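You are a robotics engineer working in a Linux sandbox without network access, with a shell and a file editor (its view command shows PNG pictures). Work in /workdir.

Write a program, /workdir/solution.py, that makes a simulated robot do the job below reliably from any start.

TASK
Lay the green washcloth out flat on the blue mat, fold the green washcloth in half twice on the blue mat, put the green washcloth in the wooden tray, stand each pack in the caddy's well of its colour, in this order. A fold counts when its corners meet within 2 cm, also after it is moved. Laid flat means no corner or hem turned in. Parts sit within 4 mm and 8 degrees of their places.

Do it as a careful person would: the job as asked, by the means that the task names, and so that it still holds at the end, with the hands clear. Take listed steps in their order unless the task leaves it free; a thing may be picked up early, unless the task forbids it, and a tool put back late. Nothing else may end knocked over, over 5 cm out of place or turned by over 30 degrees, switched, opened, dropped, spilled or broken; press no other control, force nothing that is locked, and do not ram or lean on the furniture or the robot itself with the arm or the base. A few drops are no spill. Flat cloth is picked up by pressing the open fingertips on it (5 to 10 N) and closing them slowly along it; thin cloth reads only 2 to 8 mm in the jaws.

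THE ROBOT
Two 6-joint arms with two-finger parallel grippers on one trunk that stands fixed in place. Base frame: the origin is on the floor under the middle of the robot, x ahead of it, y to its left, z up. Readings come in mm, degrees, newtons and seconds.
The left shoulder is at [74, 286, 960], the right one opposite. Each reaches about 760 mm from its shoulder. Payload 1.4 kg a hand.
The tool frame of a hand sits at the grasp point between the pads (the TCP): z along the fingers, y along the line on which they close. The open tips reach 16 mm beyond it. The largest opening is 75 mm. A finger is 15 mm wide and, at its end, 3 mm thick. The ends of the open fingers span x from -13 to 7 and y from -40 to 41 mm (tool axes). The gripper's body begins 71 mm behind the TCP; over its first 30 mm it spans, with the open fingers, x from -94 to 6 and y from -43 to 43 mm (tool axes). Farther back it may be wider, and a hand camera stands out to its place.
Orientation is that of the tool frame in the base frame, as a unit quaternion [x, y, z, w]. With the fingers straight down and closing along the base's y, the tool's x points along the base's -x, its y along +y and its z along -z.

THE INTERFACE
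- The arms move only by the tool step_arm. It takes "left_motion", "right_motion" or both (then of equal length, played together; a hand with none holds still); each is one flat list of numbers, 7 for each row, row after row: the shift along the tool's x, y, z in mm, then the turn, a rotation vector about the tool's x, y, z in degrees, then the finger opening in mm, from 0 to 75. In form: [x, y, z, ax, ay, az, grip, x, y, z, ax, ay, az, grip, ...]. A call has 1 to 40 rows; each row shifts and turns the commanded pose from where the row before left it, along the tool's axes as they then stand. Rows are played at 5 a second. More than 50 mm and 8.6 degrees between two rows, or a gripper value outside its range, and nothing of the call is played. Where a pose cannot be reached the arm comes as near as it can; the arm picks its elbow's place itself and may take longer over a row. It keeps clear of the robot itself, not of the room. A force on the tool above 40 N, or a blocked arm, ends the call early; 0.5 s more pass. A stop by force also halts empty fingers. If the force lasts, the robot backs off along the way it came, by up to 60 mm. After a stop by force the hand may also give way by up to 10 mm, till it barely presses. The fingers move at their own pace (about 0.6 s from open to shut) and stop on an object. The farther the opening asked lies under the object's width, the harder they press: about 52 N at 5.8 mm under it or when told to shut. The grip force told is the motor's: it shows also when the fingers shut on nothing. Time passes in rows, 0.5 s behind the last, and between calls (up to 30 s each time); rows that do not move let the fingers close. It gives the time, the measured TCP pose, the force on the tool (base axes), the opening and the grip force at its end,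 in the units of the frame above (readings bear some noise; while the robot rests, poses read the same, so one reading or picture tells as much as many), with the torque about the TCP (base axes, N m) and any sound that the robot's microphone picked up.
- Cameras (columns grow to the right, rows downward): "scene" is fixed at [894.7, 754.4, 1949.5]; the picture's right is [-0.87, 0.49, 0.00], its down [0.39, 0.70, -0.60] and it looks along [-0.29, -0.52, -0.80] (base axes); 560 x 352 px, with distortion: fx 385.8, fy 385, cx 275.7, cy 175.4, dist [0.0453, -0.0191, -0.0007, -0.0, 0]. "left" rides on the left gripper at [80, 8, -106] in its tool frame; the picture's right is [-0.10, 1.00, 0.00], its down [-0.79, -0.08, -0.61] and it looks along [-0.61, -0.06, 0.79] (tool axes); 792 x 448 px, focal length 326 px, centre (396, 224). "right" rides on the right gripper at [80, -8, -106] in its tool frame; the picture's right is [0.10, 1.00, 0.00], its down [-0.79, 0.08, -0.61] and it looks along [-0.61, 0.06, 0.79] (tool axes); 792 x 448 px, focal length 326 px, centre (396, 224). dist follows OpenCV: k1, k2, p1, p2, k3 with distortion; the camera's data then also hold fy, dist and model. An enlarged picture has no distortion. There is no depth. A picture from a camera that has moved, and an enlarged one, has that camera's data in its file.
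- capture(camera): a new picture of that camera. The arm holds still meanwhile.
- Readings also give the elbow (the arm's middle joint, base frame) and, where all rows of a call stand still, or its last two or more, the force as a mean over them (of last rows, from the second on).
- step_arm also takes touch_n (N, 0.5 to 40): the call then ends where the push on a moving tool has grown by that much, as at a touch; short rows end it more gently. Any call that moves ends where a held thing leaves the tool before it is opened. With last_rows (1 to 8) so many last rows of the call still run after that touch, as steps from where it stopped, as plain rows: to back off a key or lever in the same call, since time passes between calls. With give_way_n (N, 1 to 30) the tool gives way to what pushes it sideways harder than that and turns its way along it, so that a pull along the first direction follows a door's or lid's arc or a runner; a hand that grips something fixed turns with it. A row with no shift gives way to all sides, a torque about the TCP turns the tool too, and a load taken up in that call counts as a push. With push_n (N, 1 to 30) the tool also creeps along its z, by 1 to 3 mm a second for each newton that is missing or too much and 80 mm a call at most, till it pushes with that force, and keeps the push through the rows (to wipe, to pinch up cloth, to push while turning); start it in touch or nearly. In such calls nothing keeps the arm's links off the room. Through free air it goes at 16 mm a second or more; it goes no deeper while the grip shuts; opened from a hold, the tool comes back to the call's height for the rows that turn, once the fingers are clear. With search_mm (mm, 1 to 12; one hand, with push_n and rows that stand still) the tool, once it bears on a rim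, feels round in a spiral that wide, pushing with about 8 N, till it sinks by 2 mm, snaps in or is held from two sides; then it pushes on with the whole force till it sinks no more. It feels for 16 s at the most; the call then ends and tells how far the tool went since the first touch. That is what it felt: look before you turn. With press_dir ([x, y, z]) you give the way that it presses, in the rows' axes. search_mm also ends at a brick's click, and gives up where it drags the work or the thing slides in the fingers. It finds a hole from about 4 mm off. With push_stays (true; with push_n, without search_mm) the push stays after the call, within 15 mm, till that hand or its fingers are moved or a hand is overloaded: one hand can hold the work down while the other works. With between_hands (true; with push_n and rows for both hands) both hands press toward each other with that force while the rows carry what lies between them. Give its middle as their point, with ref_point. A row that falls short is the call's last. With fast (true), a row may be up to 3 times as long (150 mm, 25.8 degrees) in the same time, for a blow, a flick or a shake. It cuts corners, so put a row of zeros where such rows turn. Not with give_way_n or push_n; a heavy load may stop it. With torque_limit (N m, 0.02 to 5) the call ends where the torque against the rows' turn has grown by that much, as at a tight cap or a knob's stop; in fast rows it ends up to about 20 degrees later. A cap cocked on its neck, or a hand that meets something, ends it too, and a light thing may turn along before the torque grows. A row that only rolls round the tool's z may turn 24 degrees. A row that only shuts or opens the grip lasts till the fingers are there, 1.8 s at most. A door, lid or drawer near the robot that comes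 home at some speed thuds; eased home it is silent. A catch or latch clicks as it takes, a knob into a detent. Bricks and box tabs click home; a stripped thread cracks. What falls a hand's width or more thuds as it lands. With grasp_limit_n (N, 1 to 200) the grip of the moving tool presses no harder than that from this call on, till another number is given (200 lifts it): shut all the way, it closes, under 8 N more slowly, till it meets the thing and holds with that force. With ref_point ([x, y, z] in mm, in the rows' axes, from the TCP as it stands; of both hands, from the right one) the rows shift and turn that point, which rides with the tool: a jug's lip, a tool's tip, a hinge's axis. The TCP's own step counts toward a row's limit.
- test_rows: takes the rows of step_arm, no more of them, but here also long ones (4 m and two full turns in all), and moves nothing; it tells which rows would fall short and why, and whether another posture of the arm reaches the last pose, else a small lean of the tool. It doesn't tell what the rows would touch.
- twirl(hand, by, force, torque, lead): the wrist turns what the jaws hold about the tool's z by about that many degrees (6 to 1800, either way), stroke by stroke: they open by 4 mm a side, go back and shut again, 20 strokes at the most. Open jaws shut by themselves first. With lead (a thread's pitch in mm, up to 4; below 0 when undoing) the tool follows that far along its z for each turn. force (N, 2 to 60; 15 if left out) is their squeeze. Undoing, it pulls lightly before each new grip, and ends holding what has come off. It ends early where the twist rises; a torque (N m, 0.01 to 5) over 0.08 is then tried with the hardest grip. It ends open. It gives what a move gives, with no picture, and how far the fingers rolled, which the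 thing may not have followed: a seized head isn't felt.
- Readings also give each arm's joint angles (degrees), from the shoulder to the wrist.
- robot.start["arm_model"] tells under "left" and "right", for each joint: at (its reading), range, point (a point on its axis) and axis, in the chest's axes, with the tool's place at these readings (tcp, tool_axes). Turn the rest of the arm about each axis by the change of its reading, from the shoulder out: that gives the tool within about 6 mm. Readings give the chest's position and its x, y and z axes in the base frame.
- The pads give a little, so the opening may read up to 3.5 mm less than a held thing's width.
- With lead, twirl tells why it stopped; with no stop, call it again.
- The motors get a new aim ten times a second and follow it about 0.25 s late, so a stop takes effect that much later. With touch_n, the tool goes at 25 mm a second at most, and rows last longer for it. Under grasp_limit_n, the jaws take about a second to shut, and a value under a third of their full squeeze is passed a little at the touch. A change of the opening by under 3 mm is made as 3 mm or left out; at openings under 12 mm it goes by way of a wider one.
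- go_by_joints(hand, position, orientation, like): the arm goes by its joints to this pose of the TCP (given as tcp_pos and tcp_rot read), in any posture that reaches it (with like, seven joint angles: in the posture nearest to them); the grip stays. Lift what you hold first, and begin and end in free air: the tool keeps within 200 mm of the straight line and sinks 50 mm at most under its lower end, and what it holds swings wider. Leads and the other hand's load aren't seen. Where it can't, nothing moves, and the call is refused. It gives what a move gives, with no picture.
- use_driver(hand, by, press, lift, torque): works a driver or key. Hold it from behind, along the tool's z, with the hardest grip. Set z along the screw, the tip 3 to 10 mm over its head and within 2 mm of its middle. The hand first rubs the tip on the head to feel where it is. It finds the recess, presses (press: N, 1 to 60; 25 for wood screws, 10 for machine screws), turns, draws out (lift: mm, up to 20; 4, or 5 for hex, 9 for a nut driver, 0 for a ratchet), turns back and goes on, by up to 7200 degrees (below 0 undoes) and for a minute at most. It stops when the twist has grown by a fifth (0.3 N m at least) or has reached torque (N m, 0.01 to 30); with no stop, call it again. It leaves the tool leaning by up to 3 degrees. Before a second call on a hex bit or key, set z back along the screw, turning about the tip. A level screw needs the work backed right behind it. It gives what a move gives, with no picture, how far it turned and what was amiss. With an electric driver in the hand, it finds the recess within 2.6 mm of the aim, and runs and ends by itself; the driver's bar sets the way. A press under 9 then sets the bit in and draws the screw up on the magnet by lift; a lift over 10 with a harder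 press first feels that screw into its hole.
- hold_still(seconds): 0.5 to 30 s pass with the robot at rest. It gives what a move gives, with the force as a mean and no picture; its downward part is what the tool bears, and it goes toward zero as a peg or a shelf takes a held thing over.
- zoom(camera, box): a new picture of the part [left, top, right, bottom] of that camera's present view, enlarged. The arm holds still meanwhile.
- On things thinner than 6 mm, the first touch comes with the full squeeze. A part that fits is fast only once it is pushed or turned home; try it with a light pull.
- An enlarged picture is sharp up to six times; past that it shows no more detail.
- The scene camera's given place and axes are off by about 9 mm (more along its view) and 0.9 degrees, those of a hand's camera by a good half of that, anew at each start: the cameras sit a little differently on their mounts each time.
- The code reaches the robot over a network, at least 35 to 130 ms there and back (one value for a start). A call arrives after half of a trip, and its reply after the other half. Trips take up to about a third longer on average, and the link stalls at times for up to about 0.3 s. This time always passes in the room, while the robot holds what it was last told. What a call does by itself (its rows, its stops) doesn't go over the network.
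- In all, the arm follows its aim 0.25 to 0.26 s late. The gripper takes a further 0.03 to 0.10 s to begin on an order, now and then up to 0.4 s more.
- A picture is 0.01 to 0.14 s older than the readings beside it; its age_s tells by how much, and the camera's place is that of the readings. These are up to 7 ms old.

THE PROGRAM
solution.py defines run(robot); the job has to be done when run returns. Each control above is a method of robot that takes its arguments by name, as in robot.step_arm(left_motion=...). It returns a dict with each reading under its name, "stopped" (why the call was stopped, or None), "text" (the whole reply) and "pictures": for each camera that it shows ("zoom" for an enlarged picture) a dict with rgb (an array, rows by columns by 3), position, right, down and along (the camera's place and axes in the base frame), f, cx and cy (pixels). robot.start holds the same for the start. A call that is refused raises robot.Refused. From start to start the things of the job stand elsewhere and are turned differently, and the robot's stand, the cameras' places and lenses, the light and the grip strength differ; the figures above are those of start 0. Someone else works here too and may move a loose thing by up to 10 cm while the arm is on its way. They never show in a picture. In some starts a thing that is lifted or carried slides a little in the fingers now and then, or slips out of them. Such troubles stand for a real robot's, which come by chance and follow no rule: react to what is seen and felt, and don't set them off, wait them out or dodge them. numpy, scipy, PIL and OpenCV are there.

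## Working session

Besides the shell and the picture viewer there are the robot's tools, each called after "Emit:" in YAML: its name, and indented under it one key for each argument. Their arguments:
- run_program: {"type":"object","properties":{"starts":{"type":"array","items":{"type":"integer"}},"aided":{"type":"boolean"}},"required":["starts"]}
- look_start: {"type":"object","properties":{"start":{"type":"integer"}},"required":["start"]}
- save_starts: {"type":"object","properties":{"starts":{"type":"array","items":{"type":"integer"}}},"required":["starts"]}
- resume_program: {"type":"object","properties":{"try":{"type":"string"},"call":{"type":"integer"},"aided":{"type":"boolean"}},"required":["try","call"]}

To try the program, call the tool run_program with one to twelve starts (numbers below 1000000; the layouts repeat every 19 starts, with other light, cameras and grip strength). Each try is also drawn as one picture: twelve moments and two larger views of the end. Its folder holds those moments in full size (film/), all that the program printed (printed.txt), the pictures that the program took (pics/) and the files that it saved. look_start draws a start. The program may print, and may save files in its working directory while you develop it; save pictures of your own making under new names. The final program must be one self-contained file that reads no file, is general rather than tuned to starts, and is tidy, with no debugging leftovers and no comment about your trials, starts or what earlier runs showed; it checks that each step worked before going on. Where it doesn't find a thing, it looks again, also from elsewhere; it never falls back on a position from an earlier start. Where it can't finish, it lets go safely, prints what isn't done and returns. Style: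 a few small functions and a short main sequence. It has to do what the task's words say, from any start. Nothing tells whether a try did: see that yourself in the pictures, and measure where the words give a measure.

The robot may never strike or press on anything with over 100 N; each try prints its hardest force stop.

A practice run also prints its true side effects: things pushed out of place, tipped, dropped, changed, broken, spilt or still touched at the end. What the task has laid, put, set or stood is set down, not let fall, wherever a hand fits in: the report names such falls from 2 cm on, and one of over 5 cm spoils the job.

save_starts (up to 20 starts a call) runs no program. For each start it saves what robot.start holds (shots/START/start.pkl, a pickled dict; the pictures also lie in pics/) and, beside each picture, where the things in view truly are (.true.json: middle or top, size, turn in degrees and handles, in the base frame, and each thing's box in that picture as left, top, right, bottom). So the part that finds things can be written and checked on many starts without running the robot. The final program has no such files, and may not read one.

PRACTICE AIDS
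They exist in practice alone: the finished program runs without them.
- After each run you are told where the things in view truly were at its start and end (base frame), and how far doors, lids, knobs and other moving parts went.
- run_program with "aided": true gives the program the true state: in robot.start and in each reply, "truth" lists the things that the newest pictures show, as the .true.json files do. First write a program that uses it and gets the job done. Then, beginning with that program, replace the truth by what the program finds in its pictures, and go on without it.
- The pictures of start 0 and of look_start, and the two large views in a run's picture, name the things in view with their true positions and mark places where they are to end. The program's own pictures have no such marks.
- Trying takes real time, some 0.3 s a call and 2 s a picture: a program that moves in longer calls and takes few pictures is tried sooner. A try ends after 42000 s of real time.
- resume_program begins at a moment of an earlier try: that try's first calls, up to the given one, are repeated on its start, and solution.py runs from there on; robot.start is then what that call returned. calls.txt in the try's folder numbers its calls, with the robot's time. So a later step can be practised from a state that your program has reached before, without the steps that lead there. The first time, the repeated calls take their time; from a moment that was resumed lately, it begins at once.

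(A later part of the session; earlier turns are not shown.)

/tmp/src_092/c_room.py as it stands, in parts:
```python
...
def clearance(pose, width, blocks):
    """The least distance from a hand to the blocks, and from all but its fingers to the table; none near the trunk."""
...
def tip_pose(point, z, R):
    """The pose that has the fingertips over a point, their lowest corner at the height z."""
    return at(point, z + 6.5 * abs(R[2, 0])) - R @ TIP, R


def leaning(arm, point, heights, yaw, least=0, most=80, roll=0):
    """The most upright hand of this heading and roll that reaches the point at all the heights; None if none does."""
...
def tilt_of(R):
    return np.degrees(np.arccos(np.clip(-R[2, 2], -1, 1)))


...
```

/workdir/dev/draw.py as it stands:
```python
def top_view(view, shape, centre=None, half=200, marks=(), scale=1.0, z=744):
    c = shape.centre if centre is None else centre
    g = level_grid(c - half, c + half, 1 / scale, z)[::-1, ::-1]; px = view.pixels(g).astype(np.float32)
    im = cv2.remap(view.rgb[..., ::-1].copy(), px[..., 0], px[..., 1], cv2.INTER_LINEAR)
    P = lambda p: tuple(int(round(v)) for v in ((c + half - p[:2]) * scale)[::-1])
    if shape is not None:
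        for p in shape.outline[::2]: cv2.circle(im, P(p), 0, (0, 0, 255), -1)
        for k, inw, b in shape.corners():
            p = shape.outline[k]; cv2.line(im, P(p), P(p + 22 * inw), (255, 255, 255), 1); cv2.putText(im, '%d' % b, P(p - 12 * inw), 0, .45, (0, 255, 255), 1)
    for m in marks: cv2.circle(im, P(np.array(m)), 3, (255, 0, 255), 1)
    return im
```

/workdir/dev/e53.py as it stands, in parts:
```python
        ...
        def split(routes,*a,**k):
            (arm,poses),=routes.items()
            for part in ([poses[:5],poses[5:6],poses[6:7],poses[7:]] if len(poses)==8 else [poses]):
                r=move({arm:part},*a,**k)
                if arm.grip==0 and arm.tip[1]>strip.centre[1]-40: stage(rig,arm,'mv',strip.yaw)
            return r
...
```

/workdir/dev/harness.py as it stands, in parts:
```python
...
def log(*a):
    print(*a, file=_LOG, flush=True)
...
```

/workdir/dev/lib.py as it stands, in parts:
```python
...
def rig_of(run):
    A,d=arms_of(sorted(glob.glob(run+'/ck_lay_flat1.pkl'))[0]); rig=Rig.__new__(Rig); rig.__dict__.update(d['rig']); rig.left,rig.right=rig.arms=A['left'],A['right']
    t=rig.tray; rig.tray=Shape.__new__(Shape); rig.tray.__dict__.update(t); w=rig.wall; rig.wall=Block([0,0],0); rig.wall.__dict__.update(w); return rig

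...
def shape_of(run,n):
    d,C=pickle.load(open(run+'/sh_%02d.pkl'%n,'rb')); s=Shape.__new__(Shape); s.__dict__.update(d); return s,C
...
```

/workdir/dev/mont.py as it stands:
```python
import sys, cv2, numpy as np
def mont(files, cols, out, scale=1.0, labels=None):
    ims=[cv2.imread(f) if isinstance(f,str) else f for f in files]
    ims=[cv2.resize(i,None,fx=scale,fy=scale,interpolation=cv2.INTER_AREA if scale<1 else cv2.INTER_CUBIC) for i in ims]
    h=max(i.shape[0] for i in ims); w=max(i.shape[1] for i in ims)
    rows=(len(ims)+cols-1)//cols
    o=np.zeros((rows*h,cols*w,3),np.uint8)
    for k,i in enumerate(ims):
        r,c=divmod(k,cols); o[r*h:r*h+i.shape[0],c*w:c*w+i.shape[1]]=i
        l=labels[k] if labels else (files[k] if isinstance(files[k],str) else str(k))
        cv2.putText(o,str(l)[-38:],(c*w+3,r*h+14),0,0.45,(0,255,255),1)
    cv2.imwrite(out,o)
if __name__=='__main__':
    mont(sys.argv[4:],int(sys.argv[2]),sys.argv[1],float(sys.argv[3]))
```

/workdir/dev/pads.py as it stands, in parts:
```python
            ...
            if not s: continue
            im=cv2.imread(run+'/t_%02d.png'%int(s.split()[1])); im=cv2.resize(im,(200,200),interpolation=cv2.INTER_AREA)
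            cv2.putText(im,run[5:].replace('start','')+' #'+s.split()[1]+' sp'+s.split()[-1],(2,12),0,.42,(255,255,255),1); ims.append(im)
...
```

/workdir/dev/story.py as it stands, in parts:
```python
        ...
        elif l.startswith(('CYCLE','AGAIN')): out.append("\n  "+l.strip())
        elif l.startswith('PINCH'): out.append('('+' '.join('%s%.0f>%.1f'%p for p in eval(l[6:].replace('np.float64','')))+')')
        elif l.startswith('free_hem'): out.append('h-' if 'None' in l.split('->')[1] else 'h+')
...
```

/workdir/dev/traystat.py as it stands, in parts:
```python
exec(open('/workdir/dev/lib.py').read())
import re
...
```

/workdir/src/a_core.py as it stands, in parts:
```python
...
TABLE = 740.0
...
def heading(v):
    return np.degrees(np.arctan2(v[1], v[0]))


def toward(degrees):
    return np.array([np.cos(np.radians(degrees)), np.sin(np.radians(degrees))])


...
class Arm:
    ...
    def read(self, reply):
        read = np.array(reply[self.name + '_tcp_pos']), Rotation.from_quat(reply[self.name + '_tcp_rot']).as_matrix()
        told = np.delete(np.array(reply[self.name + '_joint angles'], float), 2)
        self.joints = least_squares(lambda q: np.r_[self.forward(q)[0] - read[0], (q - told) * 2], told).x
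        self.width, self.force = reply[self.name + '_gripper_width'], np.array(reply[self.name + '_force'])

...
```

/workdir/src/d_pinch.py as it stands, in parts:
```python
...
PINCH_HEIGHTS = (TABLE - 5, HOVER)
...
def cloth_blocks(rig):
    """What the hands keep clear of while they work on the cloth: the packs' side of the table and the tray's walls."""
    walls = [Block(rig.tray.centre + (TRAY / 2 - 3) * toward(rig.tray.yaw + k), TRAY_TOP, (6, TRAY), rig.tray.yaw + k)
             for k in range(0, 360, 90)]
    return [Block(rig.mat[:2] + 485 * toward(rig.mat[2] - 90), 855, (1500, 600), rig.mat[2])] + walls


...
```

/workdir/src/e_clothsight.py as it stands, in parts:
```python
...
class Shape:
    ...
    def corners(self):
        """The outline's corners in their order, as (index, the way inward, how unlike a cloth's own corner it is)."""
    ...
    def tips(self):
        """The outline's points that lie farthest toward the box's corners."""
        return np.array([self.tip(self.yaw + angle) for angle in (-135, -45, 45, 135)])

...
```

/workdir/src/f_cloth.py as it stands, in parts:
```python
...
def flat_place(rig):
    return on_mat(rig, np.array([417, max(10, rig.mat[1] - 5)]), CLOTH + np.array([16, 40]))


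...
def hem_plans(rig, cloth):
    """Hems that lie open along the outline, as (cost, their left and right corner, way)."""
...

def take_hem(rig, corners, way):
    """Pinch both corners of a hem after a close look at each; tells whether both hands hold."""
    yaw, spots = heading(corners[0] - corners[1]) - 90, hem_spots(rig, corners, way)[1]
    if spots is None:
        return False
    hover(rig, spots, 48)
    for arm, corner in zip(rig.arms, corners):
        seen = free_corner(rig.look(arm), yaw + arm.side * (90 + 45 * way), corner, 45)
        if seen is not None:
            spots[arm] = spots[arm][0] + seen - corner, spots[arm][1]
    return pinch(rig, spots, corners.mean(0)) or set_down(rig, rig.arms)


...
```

Emit:
resume_program:
  try: "118_start50"
  call: 145
  aided: true

```text
start 50: the program ran to its end; ended at 291 s after 45 calls; force stops 0; side effects: none; picture: runs/121_start50/film.png
truly, at the start (base frame, mm): green washcloth middle [384.0, 308.0, 757.0], its own corners [[472.0, 336.0, 752.0], [465.0, 249.0, 743.0], [446.0, 216.0, 756.0], [267.0, 372.0, 749.0]], 40% lying open; blue mat top [478.0, -50.0, 741.0], turned -90.0 degrees; towel basket top [685.0, 274.0, 745.0], turned -113.0 degrees; baby shampoo bottle middle [338.0, -337.0, 795.0], turned -120.0 degrees; hair rinse bottle middle [298.0, -413.0, 790.0], turned 119.0 degrees; curl spray can middle [398.0, -412.0, 792.0], turned -117.0 degrees; hair butter jar middle [367.0, -525.0, 767.0], turned 151.0 degrees; scalp oil bottle middle [333.0, -276.0, 775.0], turned 106.0 degrees; hair foam bottle middle [527.0, -518.0, 782.0], turned 109.0 degrees; white hair wash caddy middle [538.0, -360.0, 755.0], turned -90.0 degrees
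truly, at the end (base frame, mm): green washcloth middle [685.0, 269.0, 762.0], its own corners [[607.0, 236.0, 754.0], [605.0, 241.0, 748.0], [622.0, 220.0, 760.0], [618.0, 221.0, 753.0]], 25% lying open; blue mat top [478.0, -50.0, 741.0], turned -90.0 degrees; towel basket top [685.0, 274.0, 745.0], turned -113.0 degrees; baby shampoo bottle middle [338.0, -337.0, 795.0], turned -120.0 degrees; hair rinse bottle middle [298.0, -413.0, 790.0], turned 119.0 degrees; curl spray can middle [398.0, -412.0, 792.0], turned -117.0 degrees; hair butter jar middle [367.0, -525.0, 767.0], turned 151.0 degrees; scalp oil bottle middle [333.0, -276.0, 775.0], turned 106.0 degrees; hair foam bottle middle [527.0, -518.0, 782.0], turned 109.0 degrees; wooden tray middle [685.0, 274.0, 760.0], turned -113.0 degrees; white hair wash caddy middle [538.0, -360.0, 755.0], turned -90.0 degrees; yellow toddler t-shirt middle [497.0, 592.0, 760.0], its own corners (two of the hem, then the upper outer ends) [[452.0, 613.0, 741.0], [484.0, 609.0, 742.0], [435.0, 622.0, 743.0], [527.0, 538.0, 741.0]], the middle of its top edge [504.0, 661.0, 742.0], 28% lying open
```

Emit:
resume_program:
  try: "118_start50"
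  call: 145
  aided: true

```text
start 50: the program ran to its end; ended at 293 s after 46 calls; force stops 0; side effects: none; picture: runs/122_start50/film.png
truly, at the start (base frame, mm): green washcloth middle [384.0, 308.0, 757.0], its own corners [[472.0, 336.0, 752.0], [465.0, 249.0, 743.0], [446.0, 216.0, 756.0], [267.0, 372.0, 749.0]], 40% lying open; blue mat top [478.0, -50.0, 741.0], turned -90.0 degrees; towel basket top [685.0, 274.0, 745.0], turned -113.0 degrees; baby shampoo bottle middle [338.0, -337.0, 795.0], turned -120.0 degrees; hair rinse bottle middle [298.0, -413.0, 790.0], turned 119.0 degrees; curl spray can middle [398.0, -412.0, 792.0], turned -117.0 degrees; hair butter jar middle [367.0, -525.0, 767.0], turned 151.0 degrees; scalp oil bottle middle [333.0, -276.0, 775.0], turned 106.0 degrees; hair foam bottle middle [527.0, -518.0, 782.0], turned 109.0 degrees; white hair wash caddy middle [538.0, -360.0, 755.0], turned -90.0 degrees
truly, at the end (base frame, mm): green washcloth middle [686.0, 264.0, 761.0], its own corners [[609.0, 244.0, 753.0], [614.0, 242.0, 748.0], [613.0, 221.0, 758.0], [606.0, 232.0, 757.0]], 26% lying open; blue mat top [478.0, -50.0, 741.0], turned -90.0 degrees; towel basket top [685.0, 274.0, 745.0], turned -113.0 degrees; baby shampoo bottle middle [338.0, -337.0, 795.0], turned -120.0 degrees; hair rinse bottle middle [298.0, -413.0, 790.0], turned 119.0 degrees; curl spray can middle [398.0, -412.0, 792.0], turned -117.0 degrees; hair butter jar middle [367.0, -525.0, 767.0], turned 151.0 degrees; scalp oil bottle middle [333.0, -276.0, 775.0], turned 106.0 degrees; hair foam bottle middle [527.0, -518.0, 782.0], turned 109.0 degrees; wooden tray middle [685.0, 274.0, 760.0], turned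 -113.0 degrees; white hair wash caddy middle [538.0, -360.0, 755.0], turned -90.0 degrees; yellow toddler t-shirt middle [497.0, 592.0, 760.0], its own corners (two of the hem, then the upper outer ends) [[452.0, 613.0, 741.0], [484.0, 609.0, 742.0], [435.0, 622.0, 743.0], [527.0, 538.0, 741.0]], the middle of its top edge [504.0, 661.0, 742.0], 28% lying open
```

Emit:
resume_program:
  try: "118_start50"
  call: 145
  aided: true

```text
start 50: the program ran to its end; ended at 298 s after 43 calls; force stops 0; side effects: none; picture: runs/123_start50/film.png
truly, at the start (base frame, mm): green washcloth middle [384.0, 308.0, 757.0], its own corners [[472.0, 336.0, 752.0], [465.0, 249.0, 743.0], [446.0, 216.0, 756.0], [267.0, 372.0, 749.0]], 40% lying open; blue mat top [478.0, -50.0, 741.0], turned -90.0 degrees; towel basket top [685.0, 274.0, 745.0], turned -113.0 degrees; baby shampoo bottle middle [338.0, -337.0, 795.0], turned -120.0 degrees; hair rinse bottle middle [298.0, -413.0, 790.0], turned 119.0 degrees; curl spray can middle [398.0, -412.0, 792.0], turned -117.0 degrees; hair butter jar middle [367.0, -525.0, 767.0], turned 151.0 degrees; scalp oil bottle middle [333.0, -276.0, 775.0], turned 106.0 degrees; hair foam bottle middle [527.0, -518.0, 782.0], turned 109.0 degrees; white hair wash caddy middle [538.0, -360.0, 755.0], turned -90.0 degrees
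truly, at the end (base frame, mm): green washcloth middle [685.0, 268.0, 761.0], its own corners [[605.0, 238.0, 753.0], [610.0, 239.0, 748.0], [615.0, 228.0, 766.0], [608.0, 237.0, 762.0]], 25% lying open; blue mat top [478.0, -50.0, 741.0], turned -90.0 degrees; towel basket top [685.0, 274.0, 745.0], turned -113.0 degrees; baby shampoo bottle middle [338.0, -337.0, 795.0], turned -120.0 degrees; hair rinse bottle middle [298.0, -413.0, 790.0], turned 119.0 degrees; curl spray can middle [398.0, -412.0, 792.0], turned -117.0 degrees; hair butter jar middle [367.0, -525.0, 767.0], turned 151.0 degrees; scalp oil bottle middle [333.0, -276.0, 775.0], turned 106.0 degrees; hair foam bottle middle [527.0, -518.0, 782.0], turned 109.0 degrees; wooden tray middle [685.0, 274.0, 760.0], turned -113.0 degrees; white hair wash caddy middle [538.0, -360.0, 755.0], turned -90.0 degrees; yellow toddler t-shirt middle [497.0, 592.0, 760.0], its own corners (two of the hem, then the upper outer ends) [[452.0, 613.0, 741.0], [484.0, 609.0, 742.0], [435.0, 622.0, 743.0], [527.0, 538.0, 741.0]], the middle of its top edge [504.0, 661.0, 742.0], 28% lying open
```

```bash
cd /workdir; grep -hE 'JOB|HAND [1-8] |CREPT|    END' runs/12[123]_start50/log.txt | cut -c1-130
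```

```text
JOB {'set': {'CREEP': 12}}
HAND 1 4 rows   w75.1 z5 tilt 18 L1(20,-5,10) L2(16,-0,-0) L3(16,-9,-2) L4(7,-15,-3) sp 17
HAND 2 6 rows   w75.1 z4 tilt 18 L1(24,-7,8) L2(20,-2,-2) L3(19,-13,-2) L4(11,-20,-4) sp 19
CREPT [0.3 1.3] [0.3 0.3 0.5]
HAND 3 13 rows  w8.9 z3 tilt 19 L1(21,-4,-3) L2(20,1,-3) L3(12,-2,-14) L4(6,-5,-11) sp 12
HAND 4 3 rows   w8.9 z17 tilt 18 L1(21,-4,-2) L2(20,1,-4) L3(12,-2,-15) L4(6,-5,-12) sp 12
HAND 5 4 rows   w8.9 z51 tilt 18 L1(21,-4,-2) L2(21,2,-3) L3(13,-1,-14) L4(6,-5,-11) sp 13
HAND 6 12 rows  w8.9 z215 tilt 17 L1(20,-3,-2) L2(20,3,-4) L3(11,-0,-15) L4(4,-3,-12) sp 14
HAND 7 25 rows  w8.5 z225 tilt 64 L1(18,-6,3) L2(19,2,-5) L3(8,-1,-14) L4(3,-3,-11) sp 12
HAND 8 20 rows  w8.5 z11 tilt 31 L1(19,-4,4) L2(19,4,-5) L3(9,1,-14) L4(2,-2,-10) sp 13
    END D(-6,6|754) C(-9,11|748) B(10,-9|760) A(5,-8|753)
JOB {'set': {'CREEP': 12, 'SQUEEZE_TILT': 6}}
HAND 1 4 rows   w75.1 z4 tilt 6 L1(21,-6,14) L2(20,-1,4) L3(19,-11,2) L4(12,-17,0) sp 17
HAND 2 6 rows   w75.1 z1 tilt 3 L1(20,-6,11) L2(20,-0,2) L3(19,-10,0) L4(12,-17,-3) sp 18
CREPT [-8.3 10.2] [-1.4  1.6  3.7]
HAND 3 13 rows  w10.7 z1 tilt 5 L1(21,3,9) L2(20,3,-1) L3(15,1,-10) L4(12,-4,-10) sp 10
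HAND 4 3 rows   w10.7 z14 tilt 6 L1(20,2,11) L2(19,2,-1) L3(15,1,-10) L4(12,-5,-9) sp 9
HAND 5 4 rows   w10.7 z50 tilt 6 L1(20,3,10) L2(18,3,-1) L3(15,1,-10) L4(12,-4,-9) sp 9
HAND 6 12 rows  w10.7 z214 tilt 6 L1(20,4,10) L2(19,3,-2) L3(15,2,-11) L4(12,-3,-11) sp 9
HAND 7 26 rows  w8.5 z223 tilt 64 L1(16,2,9) L2(16,3,-0) L3(12,3,-8) L4(9,-1,-7) sp 14
HAND 8 20 rows  w8.5 z10 tilt 31 L1(15,-1,11) L2(17,4,-2) L3(13,3,-10) L4(9,-1,-9) sp 10
    END D(-2,9|753) C(3,7|748) B(3,-14|758) A(-4,-3|757)
JOB {'set': {'CREEP': 18, 'SQUEEZE_TILT': 27}}
HAND 1 4 rows   w75.1 z6 tilt 27 L1(19,-6,9) L2(13,-1,-1) L3(11,-9,-4) L4(1,-15,-7) sp 17
HAND 2 8 rows   w74.7 z3 tilt 23 L1(19,-4,7) L2(14,1,-3) L3(13,-9,-5) L4(4,-14,-7) sp 17
CREPT [-13.2  13.8] [-3.1  2.7  5.9]
HAND 3 13 rows  w8.5 z5 tilt 27 L1(26,2,-2) L2(21,1,-8) L3(14,-3,-9) L4(4,-4,-11) sp 16
HAND 4 4 rows   w8.5 z53 tilt 27 L1(27,1,1) L2(22,-0,-6) L3(15,-5,-9) L4(4,-4,-11) sp 16
HAND 5 12 rows  w8.5 z215 tilt 26 L1(25,3,-0) L2(21,1,-8) L3(14,-3,-9) L4(3,-2,-12) sp 15
HAND 6 26 rows  w6.7 z225 tilt 64 L1(25,0,13) L2(22,3,-3) L3(13,-2,-7) L4(1,-2,-8) sp 13
HAND 7 20 rows  w6.7 z14 tilt 31 L1(25,2,7) L2(22,5,-5) L3(12,0,-8) L4(0,-0,-10) sp 17
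HAND 8 11 rows  w44.0 z12 tilt 30 L1(19,-1,8) L2(20,-1,2) L3(5,6,-14) L4(-4,-6,-20) sp 13
    END D(-5,2|753) C(0,4|748) B(6,-7|766) A(-2,1|762)
```

```bash
cd /workdir
cat > dev/seq.py <<'E'
# montage of the SEE pictures of runs with the action that followed: seq.py out cols scale run:first-last ...
import sys,re,glob
sys.path.insert(0,'/workdir/dev'); from mont import mont
fs,ls=[],[]
for a in sys.argv[4:]:
    r,span=a.split(':'); d=glob.glob('runs/'+r.replace('_','_start'))[0]; lo,hi=map(int,span.split('-')); L=open(d+'/log.txt').read().split('\n'); acts={}; n=0
    for l in L:
        if l.startswith('SEE'): n=int(l.split()[1]); acts[n]=re.search(r' a (\S+)',l)[1][-3:]
        elif re.match(r'(drag|slide|stretch|take_hem|fold_once|fold_again|into_tray) ',l): acts[n]+=' '+l.split()[0]+('' if l.endswith('True') else '!')+(l.split()[-3] if l.startswith('take_hem') else '').strip(')')
        elif l.startswith('PINCH'): acts[n]+=' '+'/'.join('%.1f'%p[2] for p in eval(l[6:].replace('np.float64','')))
    for k in range(lo,hi+1): fs.append(d+'/t_%02d.png'%k); ls.append('%s:%d %s'%(r[-2:],k,acts[k][-30:]))
mont(fs,int(sys.argv[2]),sys.argv[1],float(sys.argv[3]),ls)
E
python3 dev/seq.py /tmp/m.png 6 0.68 120_54:7-21 120_56:21-29
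```

```text
(no output)
```

View /tmp/m.png

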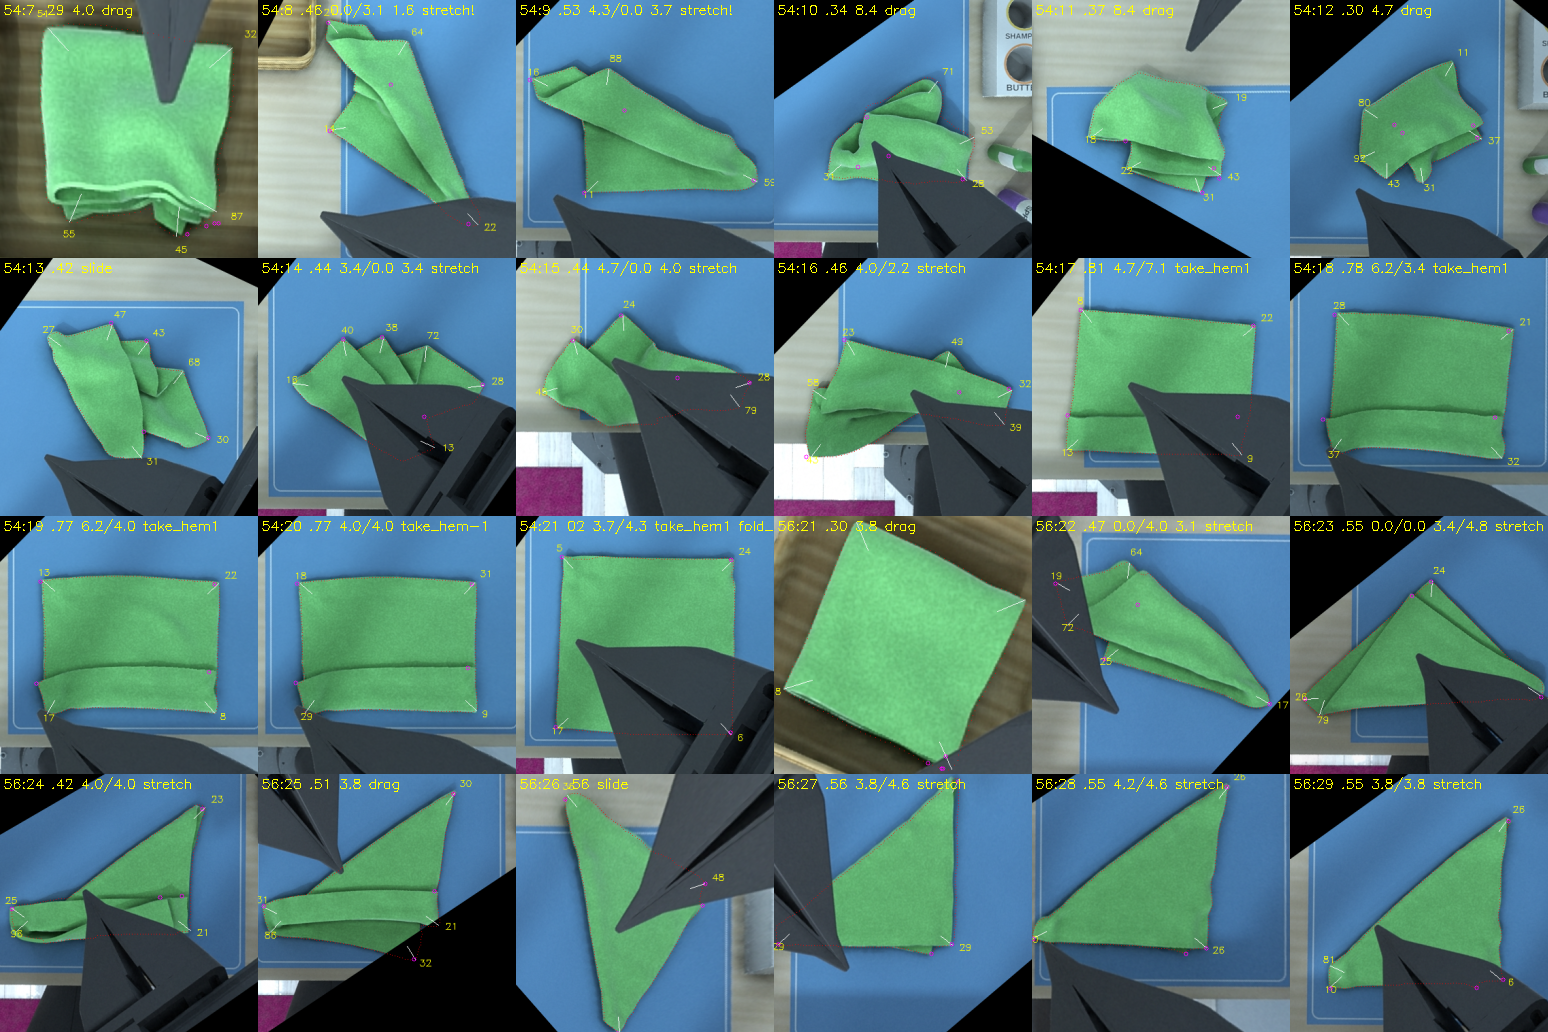

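```bash
cd /workdir; python3 dev/seq.py /tmp/m.png 6 0.68 120_61:20-23 120_61:30-46 120_60:11-11 120_62:11-11 120_56:2-2; grep -A3 -m1 'SEE 11' runs/120_start60/log.txt | cut -c1-220;  grep -A3 -m1 'SEE 11' runs/120_start62/log.txt | cut -c1-220; sed -n '/#254 /,/#268 /p' runs/120_start56/log.txt | cut -c1-260
```

```text
SEE 11 S([485.1, 35.6] [265.6, 261.1] yaw 2.3 a 1.01 u 0) views 2 lack 15.1 fill 0.938 [[607, 167], [356, 162], [358, -94], [608, -77]] [746.0, 751.0, 750.0, 746.0] 0.98 spread 361
  #281 t=517.1 rt=0.5 capture  {'camera': 'scene'}
TRUE lay_flat [[607, 167, 746], [356, 162, 751], [358, -94, 750], [608, -77, 746]] mid [481.  38. 744.] open 0.98 top 754.0 spread 361
    lay_flat D(125,128|746) C(-126,122|751) B(-124,-134|750) A(126,-116|746)
SEE 11 S([398.5, 31.6] [260.2, 258.5] yaw 8.3 a 0.99 u 0) views 2 lack 14.2 fill 0.947 [[493, 176], [541, -76], [289, -112], [252, 136]] [744.0, 749.0, 744.0, 744.0] 0.98 spread 358
  #269 t=525.9 rt=0.5 capture  {'camera': 'scene'}
TRUE lay_flat [[493, 176, 744], [541, -76, 749], [289, -112, 744], [252, 136, 744]] mid [397.  30. 744.] open 0.98 top 752.0 spread 358
    lay_flat D(99,145|744) C(147,-107|749) B(-105,-143|744) A(-142,105|744)
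  #254 t=520.1 rt=0.7 zoom  {'camera': 'left', 'box': [191, 0, 589, 225]}
view_corners (S([377.8, -43.0] [140.0, 135.1] yaw 31.1 a 0.27 u 0)) -> ([291.2, -23.3] R(-14,18) [-13.0, 4.9, 3.3, -3.6, -11.8])
  #255 t=520.1 rt=0.5 capture  {'camera': 'left'}
realign (S([377.8, -43.0] [140.0, 135.1] yaw 31.1 a 0.27 u 0) [291.2, -23.3] 100) -> [2.2, -7.4, 0.4]
  #256 t=522.0 rt=1.2 step_arm 5  l:[295.2, -41.0, 788.9] F[0.1, 0.5, 0.5] w75.0
  #257 t=523.3 rt=0.9 step_arm 4  l:[297.2, -43.4, 790.6] F[0.4, 0.4, -0.8] w75.0
  #258 t=524.3 rt=1.8 step_arm 4  l:[298.2, -44.8, 785.8] F[1.1, 0.4, 1.3] w75.0 left hand out of reach, approached as far as the arm can: row 2 (row 2: the arm would meet the robot's body; short by 5.0 mm and 0.0 degrees)
  #259 t=525.1 rt=0.6 step_arm 4  l:[298.2, -44.8, 785.7] F[0.5, 0.5, 0.2] w75.0 left hand out of reach, approached as far as the arm can: row 1 (row 1: the arm would meet the robot's body; short by 12.0 mm and 1.0 degrees)
  #260 t=525.9 rt=0.6 step_arm 4  l:[298.1, -44.7, 785.7] F[-0.1, -0.1, 0.2] w75.0 left hand out of reach, approached as far as the arm can: row 1 (row 1: the arm would meet the robot's body; short by 13.0 mm and 1.0 degrees)
  #261 t=526.7 rt=0.5 step_arm 5  l:[298.1, -44.7, 785.6] F[0.4, -0.4, 0.7] w75.0 left hand out of reach, approached as far as the arm can: row 1 (row 1: the arm would meet the robot's body; short by 13.0 mm and 1.0 degrees)
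  #262 t=535.1 rt=32.5 step_arm 13  l:[298.0, -43.5, 783.3] F[-0.2, 0.1, 1.0] w5.2
  #263 t=535.9 rt=3.5 step_arm 2  l:[298.0, -43.4, 783.3] F[-0.2, 0.9, -0.5] w5.2 left hand out of reach, approached as far as the arm can: row 1 (row 1: the arm would meet the robot's body; short by 11.0 mm and 1.0 degrees)
pinch ({left:([310.3, -37.3] R(-14,18))}) -> True
PINCH [('l', 75, 5.2)]
  #264 t=537.3 rt=5.3 step_arm 4  l:[297.3, -41.4, 809.7] F[-0.1, 0.1, -0.8] w5.2
  #265 t=537.3 rt=0.7 capture  {'camera': 'left'}
  #266 t=538.8 rt=4.7 step_arm 5  l:[295.8, -40.9, 783.3] F[0.0, 0.2, 0.1] w5.2 left hand out of reach, approached as far as the arm can: row 4 (row 4: the arm would meet the robot's body; short by 8.0 mm and 0.0 degrees)
  #267 t=559.5 rt=71.8 step_arm 5  l:[295.2, -39.7, 780.3] F[0.5, 0.0, 1.3] w44.1
  #268 t=561.5 rt=4.7 step_arm 7  l:[297.3, -38.4, 869.1] F[0.4, -0.1, -1.1] w44.1
```

View /tmp/m.png

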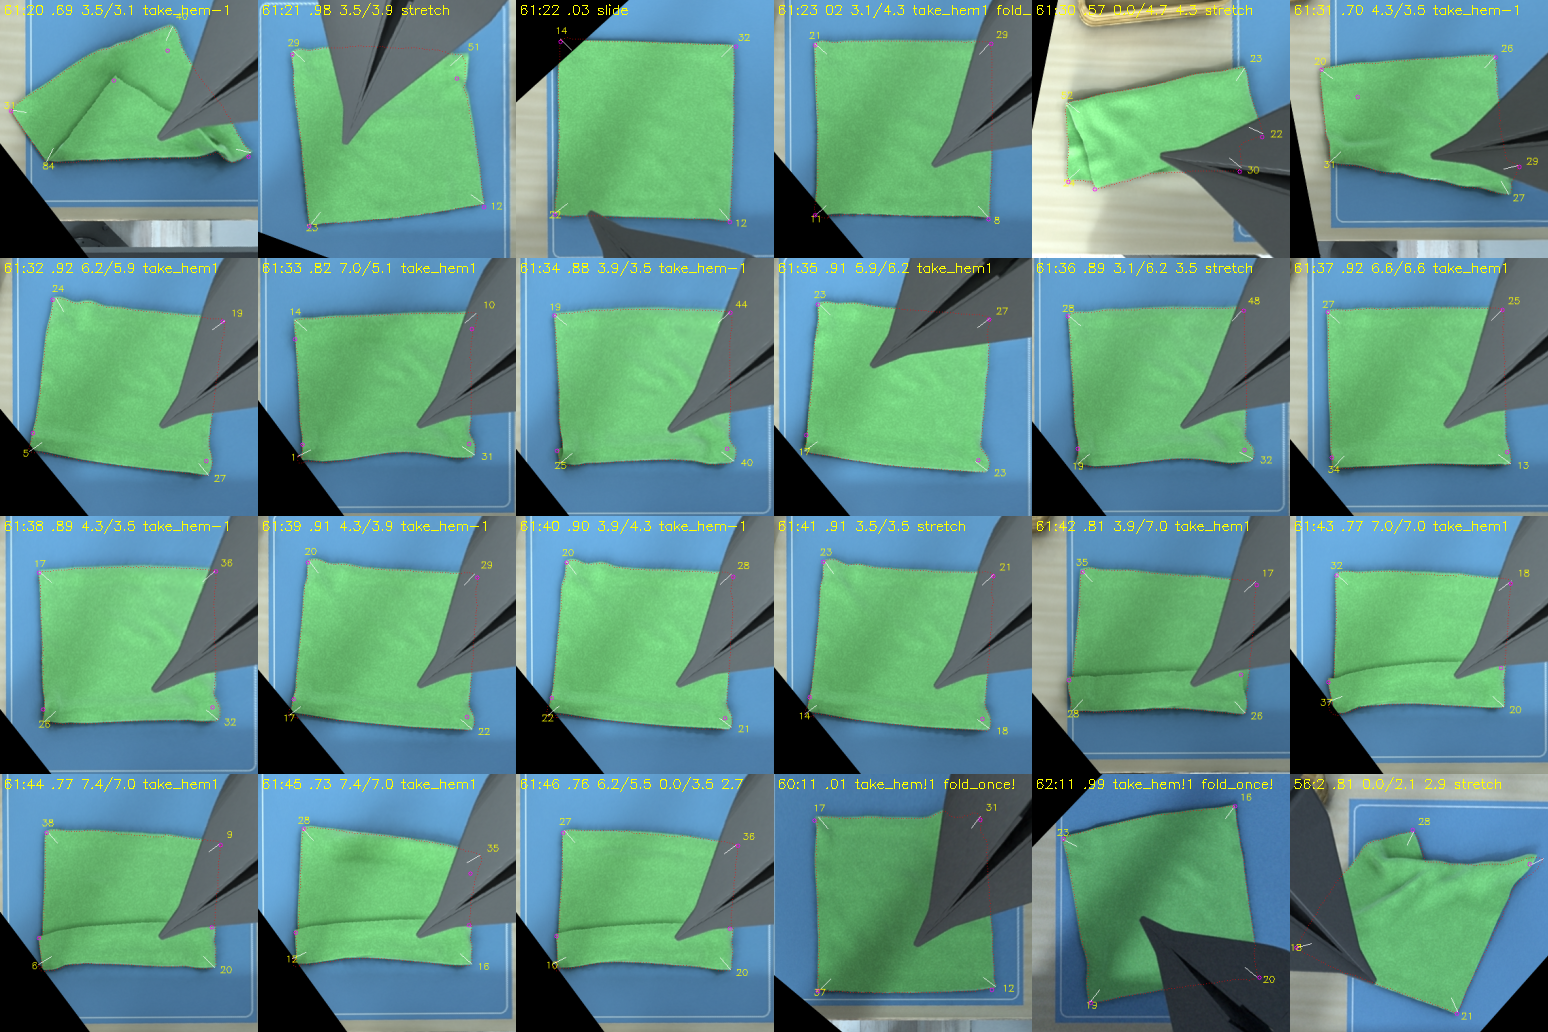

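```bash
cd /workdir; cat src/c_room.py; cat dev/lib.py
```

```text
# ---------------------------------------------------------------- keeping clear

class Block:
    """An upright box with rounded edges that stands on the table; a cylinder has no size, only a radius."""

    def __init__(self, centre, top, size=(0, 0), yaw=0.0, radius=0.0):
        self.centre, self.top, self.radius = np.array(centre[:2], float), top, radius
        self.size, self.yaw = np.array(size, float), yaw

    def distance(self, points):
        out = np.abs((points[..., :2] - self.centre) @ turn('z', self.yaw)[:2, :2]) - self.size / 2
        side = norm(np.maximum(out, 0)) + np.minimum(out.max(-1), 0) - self.radius
        above = points[..., 2] - self.top
        return np.where((side > 0) & (above > 0), np.hypot(side, above), np.maximum(side, above))


TRUNK = [Block((-338, 0), 855, (1000, 850)), Block((60, 300), 1026, radius=64), Block((60, -300), 1026, radius=64)]


def box_points(xs, ys, zs, step=14):
    axes = [np.linspace(a, b, int(np.ceil(abs(b - a) / step)) + 1) for a, b in (xs, ys, zs)]
    return np.array(list(itertools.product(*axes)))


def hand_shape(width, shapes={}):
    """Points of the fingers and of the rest of the hand, in the tool frame."""
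    half = int(np.ceil(width / 2))
    if half not in shapes:
        finger = np.concatenate([box_points((back, 7), (half, half + thick), (z, z), 9) for z, back, thick in
                                 ((16, -7, 3), (5, -12, 4), (-8, -17, 7), (-22, -23, 11), (-36, -32, 15), (-50, -42, 19))])
        wide = max(45, half + 24)
        body = np.concatenate([box_points((-94, 7), (-wide, wide), (-62, -62)), box_points((-94, 7), (-wide, wide), (-90, -90), 25),
                               box_points((-78, -10), (-34, 34), (-200, -115), 34), box_points((-10, 76), (0, 0), (-122, -122)),
                               box_points((72, 102), (-22, 22), (-130, -98), 16)])
        shapes[half] = np.concatenate([finger, finger * [1, -1, 1]]), body
    return shapes[half]


def hand_points(pose, width):
    return [pose[0] + part @ pose[1].T for part in hand_shape(width)]


def clearance(pose, width, blocks):
    """The least distance from a hand to the blocks, and from all but its fingers to the table; none near the trunk."""
    fingers, body = hand_points(pose, width)
    points = np.concatenate([fingers, body])
    needed = np.where((points - pose[0]) @ pose[1][:, 0] > 10, 6, 23)      # the camera may come closer
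    if any((block.distance(points) < needed).any() for block in TRUNK):
        return -100.0
    return min([body[:, 2].min() - TABLE] + [block.distance(points).min() for block in blocks])


def tip_pose(point, z, R):
    """The pose that has the fingertips over a point, their lowest corner at the height z."""
    return at(point, z + 6.5 * abs(R[2, 0])) - R @ TIP, R


def leaning(arm, point, heights, yaw, least=0, most=80, roll=0):
    """The most upright hand of this heading and roll that reaches the point at all the heights; None if none does."""
    away = 1 if abs(wrap(yaw - arm.bearing(point))) <= 90 else -1
    for tilt in range(least, most + 1, 3):
        R = turn('z', yaw) @ turn('x', roll) @ facing(0, away * tilt)
        if all(arm.reaches(tip_pose(point, z, R)) for z in heights):
            return R
    return None


def tilt_of(R):
    return np.degrees(np.arccos(np.clip(-R[2, 2], -1, 1)))


def yaw_of(R):
    return heading(R[:, 1]) - 90


def hand_poses(arm, point, heights, yaw, blocks, width, slack=60, period=360):
    """Hand orientations that work at a point, as (cost, R): the nearer the heading and the more upright, the cheaper."""
    found = []
    for flip, off in itertools.product(range(0, 360, period), range(-slack, slack + 1, 15)):
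        R = leaning(arm, point, heights, yaw + flip + off)
        if R is not None and all(clearance(tip_pose(point, z, R), width, blocks) > 9 for z in heights):
            roll = abs(wrap(yaw_of(R) - arm.bearing(point)))
            found.append((abs(off) + 0.6 * tilt_of(R) + 0.3 * max(0, roll - 60), R))
    return sorted(found, key=lambda item: item[0])


import json,glob,pickle,os,sys
exec(''.join(open(f).read() for f in sorted(glob.glob('/workdir/src/[a-y]_*.py'))))
sys.path.insert(0,'/workdir/dev')
from mont import mont
np.set_printoptions(suppress=True,linewidth=220,precision=1)
def pic(path):
    d=json.load(open(path[:-4]+'.json')); d['rgb']=cv2.imread(path)[...,::-1].copy(); return d
def undump(d,arms=None):
    v=View(dict(rgb=d['rgb'],f=d['focal'][0],cx=d['centre'][0]+.5,cy=d['centre'][1]+.5),(d['place'],d['axes']))
    v.joints,v.way,v.width=d['joints'],d['way'],d['width']; v.arm=arms[d['arm']] if arms else Arm(d['arm'] or 'left'); return v
def arms_of(ck):
    d=pickle.load(open(ck,'rb')); A={}
    for s in d['arms']: a=Arm(s['name']); a.errors=np.r_[s['errors'],0,0][:17]; a.lens=s.get('lens'); A[a.name]=a
    return A,d
def run_view(path,arm,width=0):
    """a View with the calibrated pose, from a picture saved by a run"""
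    d=pic(path); v=View(d); R=v.axes@arm.mount[1].T; U,_,W=np.linalg.svd(R); R=U@W
    q=arm.inverse((v.place-R@arm.mount[0],R)); v.place,v.axes=arm.camera_pose(arm.true_pose(q,0,arm.errors)); v.arm,v.joints,v.way,v.width=arm,q,np.zeros(6),width
    return v
exec(open('/workdir/dev/draw.py').read())

def rig_of(run):
    A,d=arms_of(sorted(glob.glob(run+'/ck_lay_flat1.pkl'))[0]); rig=Rig.__new__(Rig); rig.__dict__.update(d['rig']); rig.left,rig.right=rig.arms=A['left'],A['right']
    t=rig.tray; rig.tray=Shape.__new__(Shape); rig.tray.__dict__.update(t); w=rig.wall; rig.wall=Block([0,0],0); rig.wall.__dict__.update(w); return rig

def pic_of(run):
    calls=[int(l.split()[0][1:]) for l in open(run+'/log.txt') if l.startswith('  #') and (' capture ' in l or ' zoom ' in l)]
    return dict(zip(calls,sorted(f for f in glob.glob(run+'/pics/*.png') if not f.split('/')[-1].startswith('000'))))
def shape_of(run,n):
    d,C=pickle.load(open(run+'/sh_%02d.pkl'%n,'rb')); s=Shape.__new__(Shape); s.__dict__.update(d); return s,C
def rect(v,c,half=110,step=0.7,z=747):
    g=level_grid(c-half,c+half,step,z)[::-1,::-1]; px=v.pixels(g).astype(np.float32)
    return cv2.remap(v.rgb[...,::-1].copy(),px[...,0],px[...,1],cv2.INTER_LINEAR),lambda p:tuple(int(round(x)) for x in ((c+half-p[:2])/step)[::-1])
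def realigns(run):
    """each realign call of a run: stage, shape, true corners, view, point, fit"""
    import re
    rig=rig_of(run); P=pic_of(run); n=call=w=0; stage=''
    for l in open(run+'/log.txt'):
        if l.startswith('SEE'): n=int(l.split()[1])
        if l.startswith('CHECKPOINT'): stage=l.split()[1]; k=0
        if l.startswith('  #'):
            call=int(l.split()[0][1:]); m=re.findall(r' w(-?[\d.]+)',l); w=float(m[0]) if m else w
        if l.startswith('realign'):
            f=P[call]; arm=rig.left if 'left' in f else rig.right; s,C=shape_of(run,n); k+=1
            yield stage,k,s,C,run_view(f,arm,w),np.array(eval(re.search(r'\) (\[.*?\]) 100',l)[1])),eval(l.split('->')[1])
```

```bash
cd /workdir; cat > /tmp/a.py <<'E'
exec(open('/workdir/dev/lib.py').read())
for run,n in (('runs/120_start60',11),('runs/120_start60',3),('runs/120_start62',11)):
    rig=rig_of(run); s,C=shape_of(run,n); corners=s.tips()[[3,0]]; yaw=heading(corners[0]-corners[1])-90
    pts=corners + 15*toward(yaw)+np.outer([-10,10],toward(yaw+90)); print(run,n,corners,yaw,flat_place(rig))
    for arm,p in zip(rig.arms,pts):
        R=leaning(arm,p,PINCH_HEIGHTS,yaw-10*arm.side,most=45); print('  ',arm.name,R is not None and (tilt_of(R),clearance(tip_pose(p,TABLE,R),48,cloth_blocks(rig)),clearance(tip_pose(p,TABLE,R),48,[])))
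rig=rig_of('runs/120_start61')
for n in (42,43,44):
    s,C=shape_of('runs/120_start61',n); print(n,[(round(float(c),0),k.round().tolist(),w) for c,k,w in hem_plans(rig,s)])
E
python3 /tmp/a.py; grep -c "robot's body" runs/{088,092,109,118,120}*/log.txt | grep -v ':0'; grep -n 'clearance(' src/*.py | cut -c1-170
```

```text
runs/120_start60 11 [[358.5 158.8]
 [362.  -98.7]] 0.7681922772679428 [482.2  41.9]
   left (np.float64(0.0), np.float64(78.0), np.float64(78.0))
   right (np.float64(0.0), np.float64(1.176321006034641), np.float64(78.0))
runs/120_start60 3 [[350.7 163.2]
 [357.3 -83.3]] 1.5272581605369595 [482.2  41.9]
   left (np.float64(0.0), np.float64(78.0), np.float64(78.0))
   right (np.float64(0.0), np.float64(16.793197645463522), np.float64(78.0))
runs/120_start62 11 [[ 253.8  136.1]
 [ 290.1 -108.1]] 8.460903529590553 [417.  10.]
   left (np.float64(0.0), -100.0, -100.0)
   right (np.float64(0.0), np.float64(38.011313568913295), np.float64(78.0))
42 [(66.0, [[489.0, 172.0], [473.0, -84.0]], -1), (72.0, [[284.0, 186.0], [280.0, -69.0]], 1)]
43 [(inf, [[490.0, 133.0], [480.0, -123.0]], -1), (78.0, [[302.0, 146.0], [295.0, -112.0]], 1)]
44 [(inf, [[494.0, 127.0], [478.0, -128.0]], -1), (39.0, [[299.0, 140.0], [295.0, -119.0]], 1)]
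runs/088_start20/log.txt:1
runs/120_start56/log.txt:6
src/c_room.py:43:def clearance(pose, width, blocks):
src/c_room.py:81:        if R is not None and all(clearance(tip_pose(point, z, R), width, blocks) > 9 for z in heights):
src/c_sight.py:40:                and clearance(pose, 0, []) > 40 and rig.wall_room(arm, pose, 0) > 40):
src/d_pinch.py:132:        if all(R is not None and clearance(tip_pose(point, TABLE, R), 70, cloth_blocks(rig)) > 9 for point, R in zip(ends, Rs)):
src/e_clothsight.py:100:        if pose[0][0] > 225 and arm.side * pose[0][1] > -90 and arm.reaches(pose, 5) and clearance(pose, 75, []) > 40:
src/f_cloth.py:37:        if R is None or clearance(tip_pose(point, TABLE, R), width, cloth_blocks(rig)) < 9:
src/f_cloth.py:284:        if all(R is not None and clearance(tip_pose(p, TABLE + 15, R), FLAP_OPENING, cloth_blocks(rig)) > 4 for p, R in spots):
src/f_cloth.py:353:        if R is not None and clearance(tip_pose(point, TRAY_FLOOR + z, R), PAD_OPENING, blocks) > 6:
src/f_cloth.py:373:        if all(arm.reaches(pose) and clearance(pose, 75, cloth_blocks(rig)) > 9 for pose in poses):
src/h_packs.py:57:    room = min(clearance(pose, width, blocks), blocks[0].distance(arm.wrist_motor(pose)).min())
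src/h_packs.py:132:    if not (back and shows(arm, back, middle) and min(clearance(back, width, []), rig.wall_room(arm, back, width)) > 15):
```

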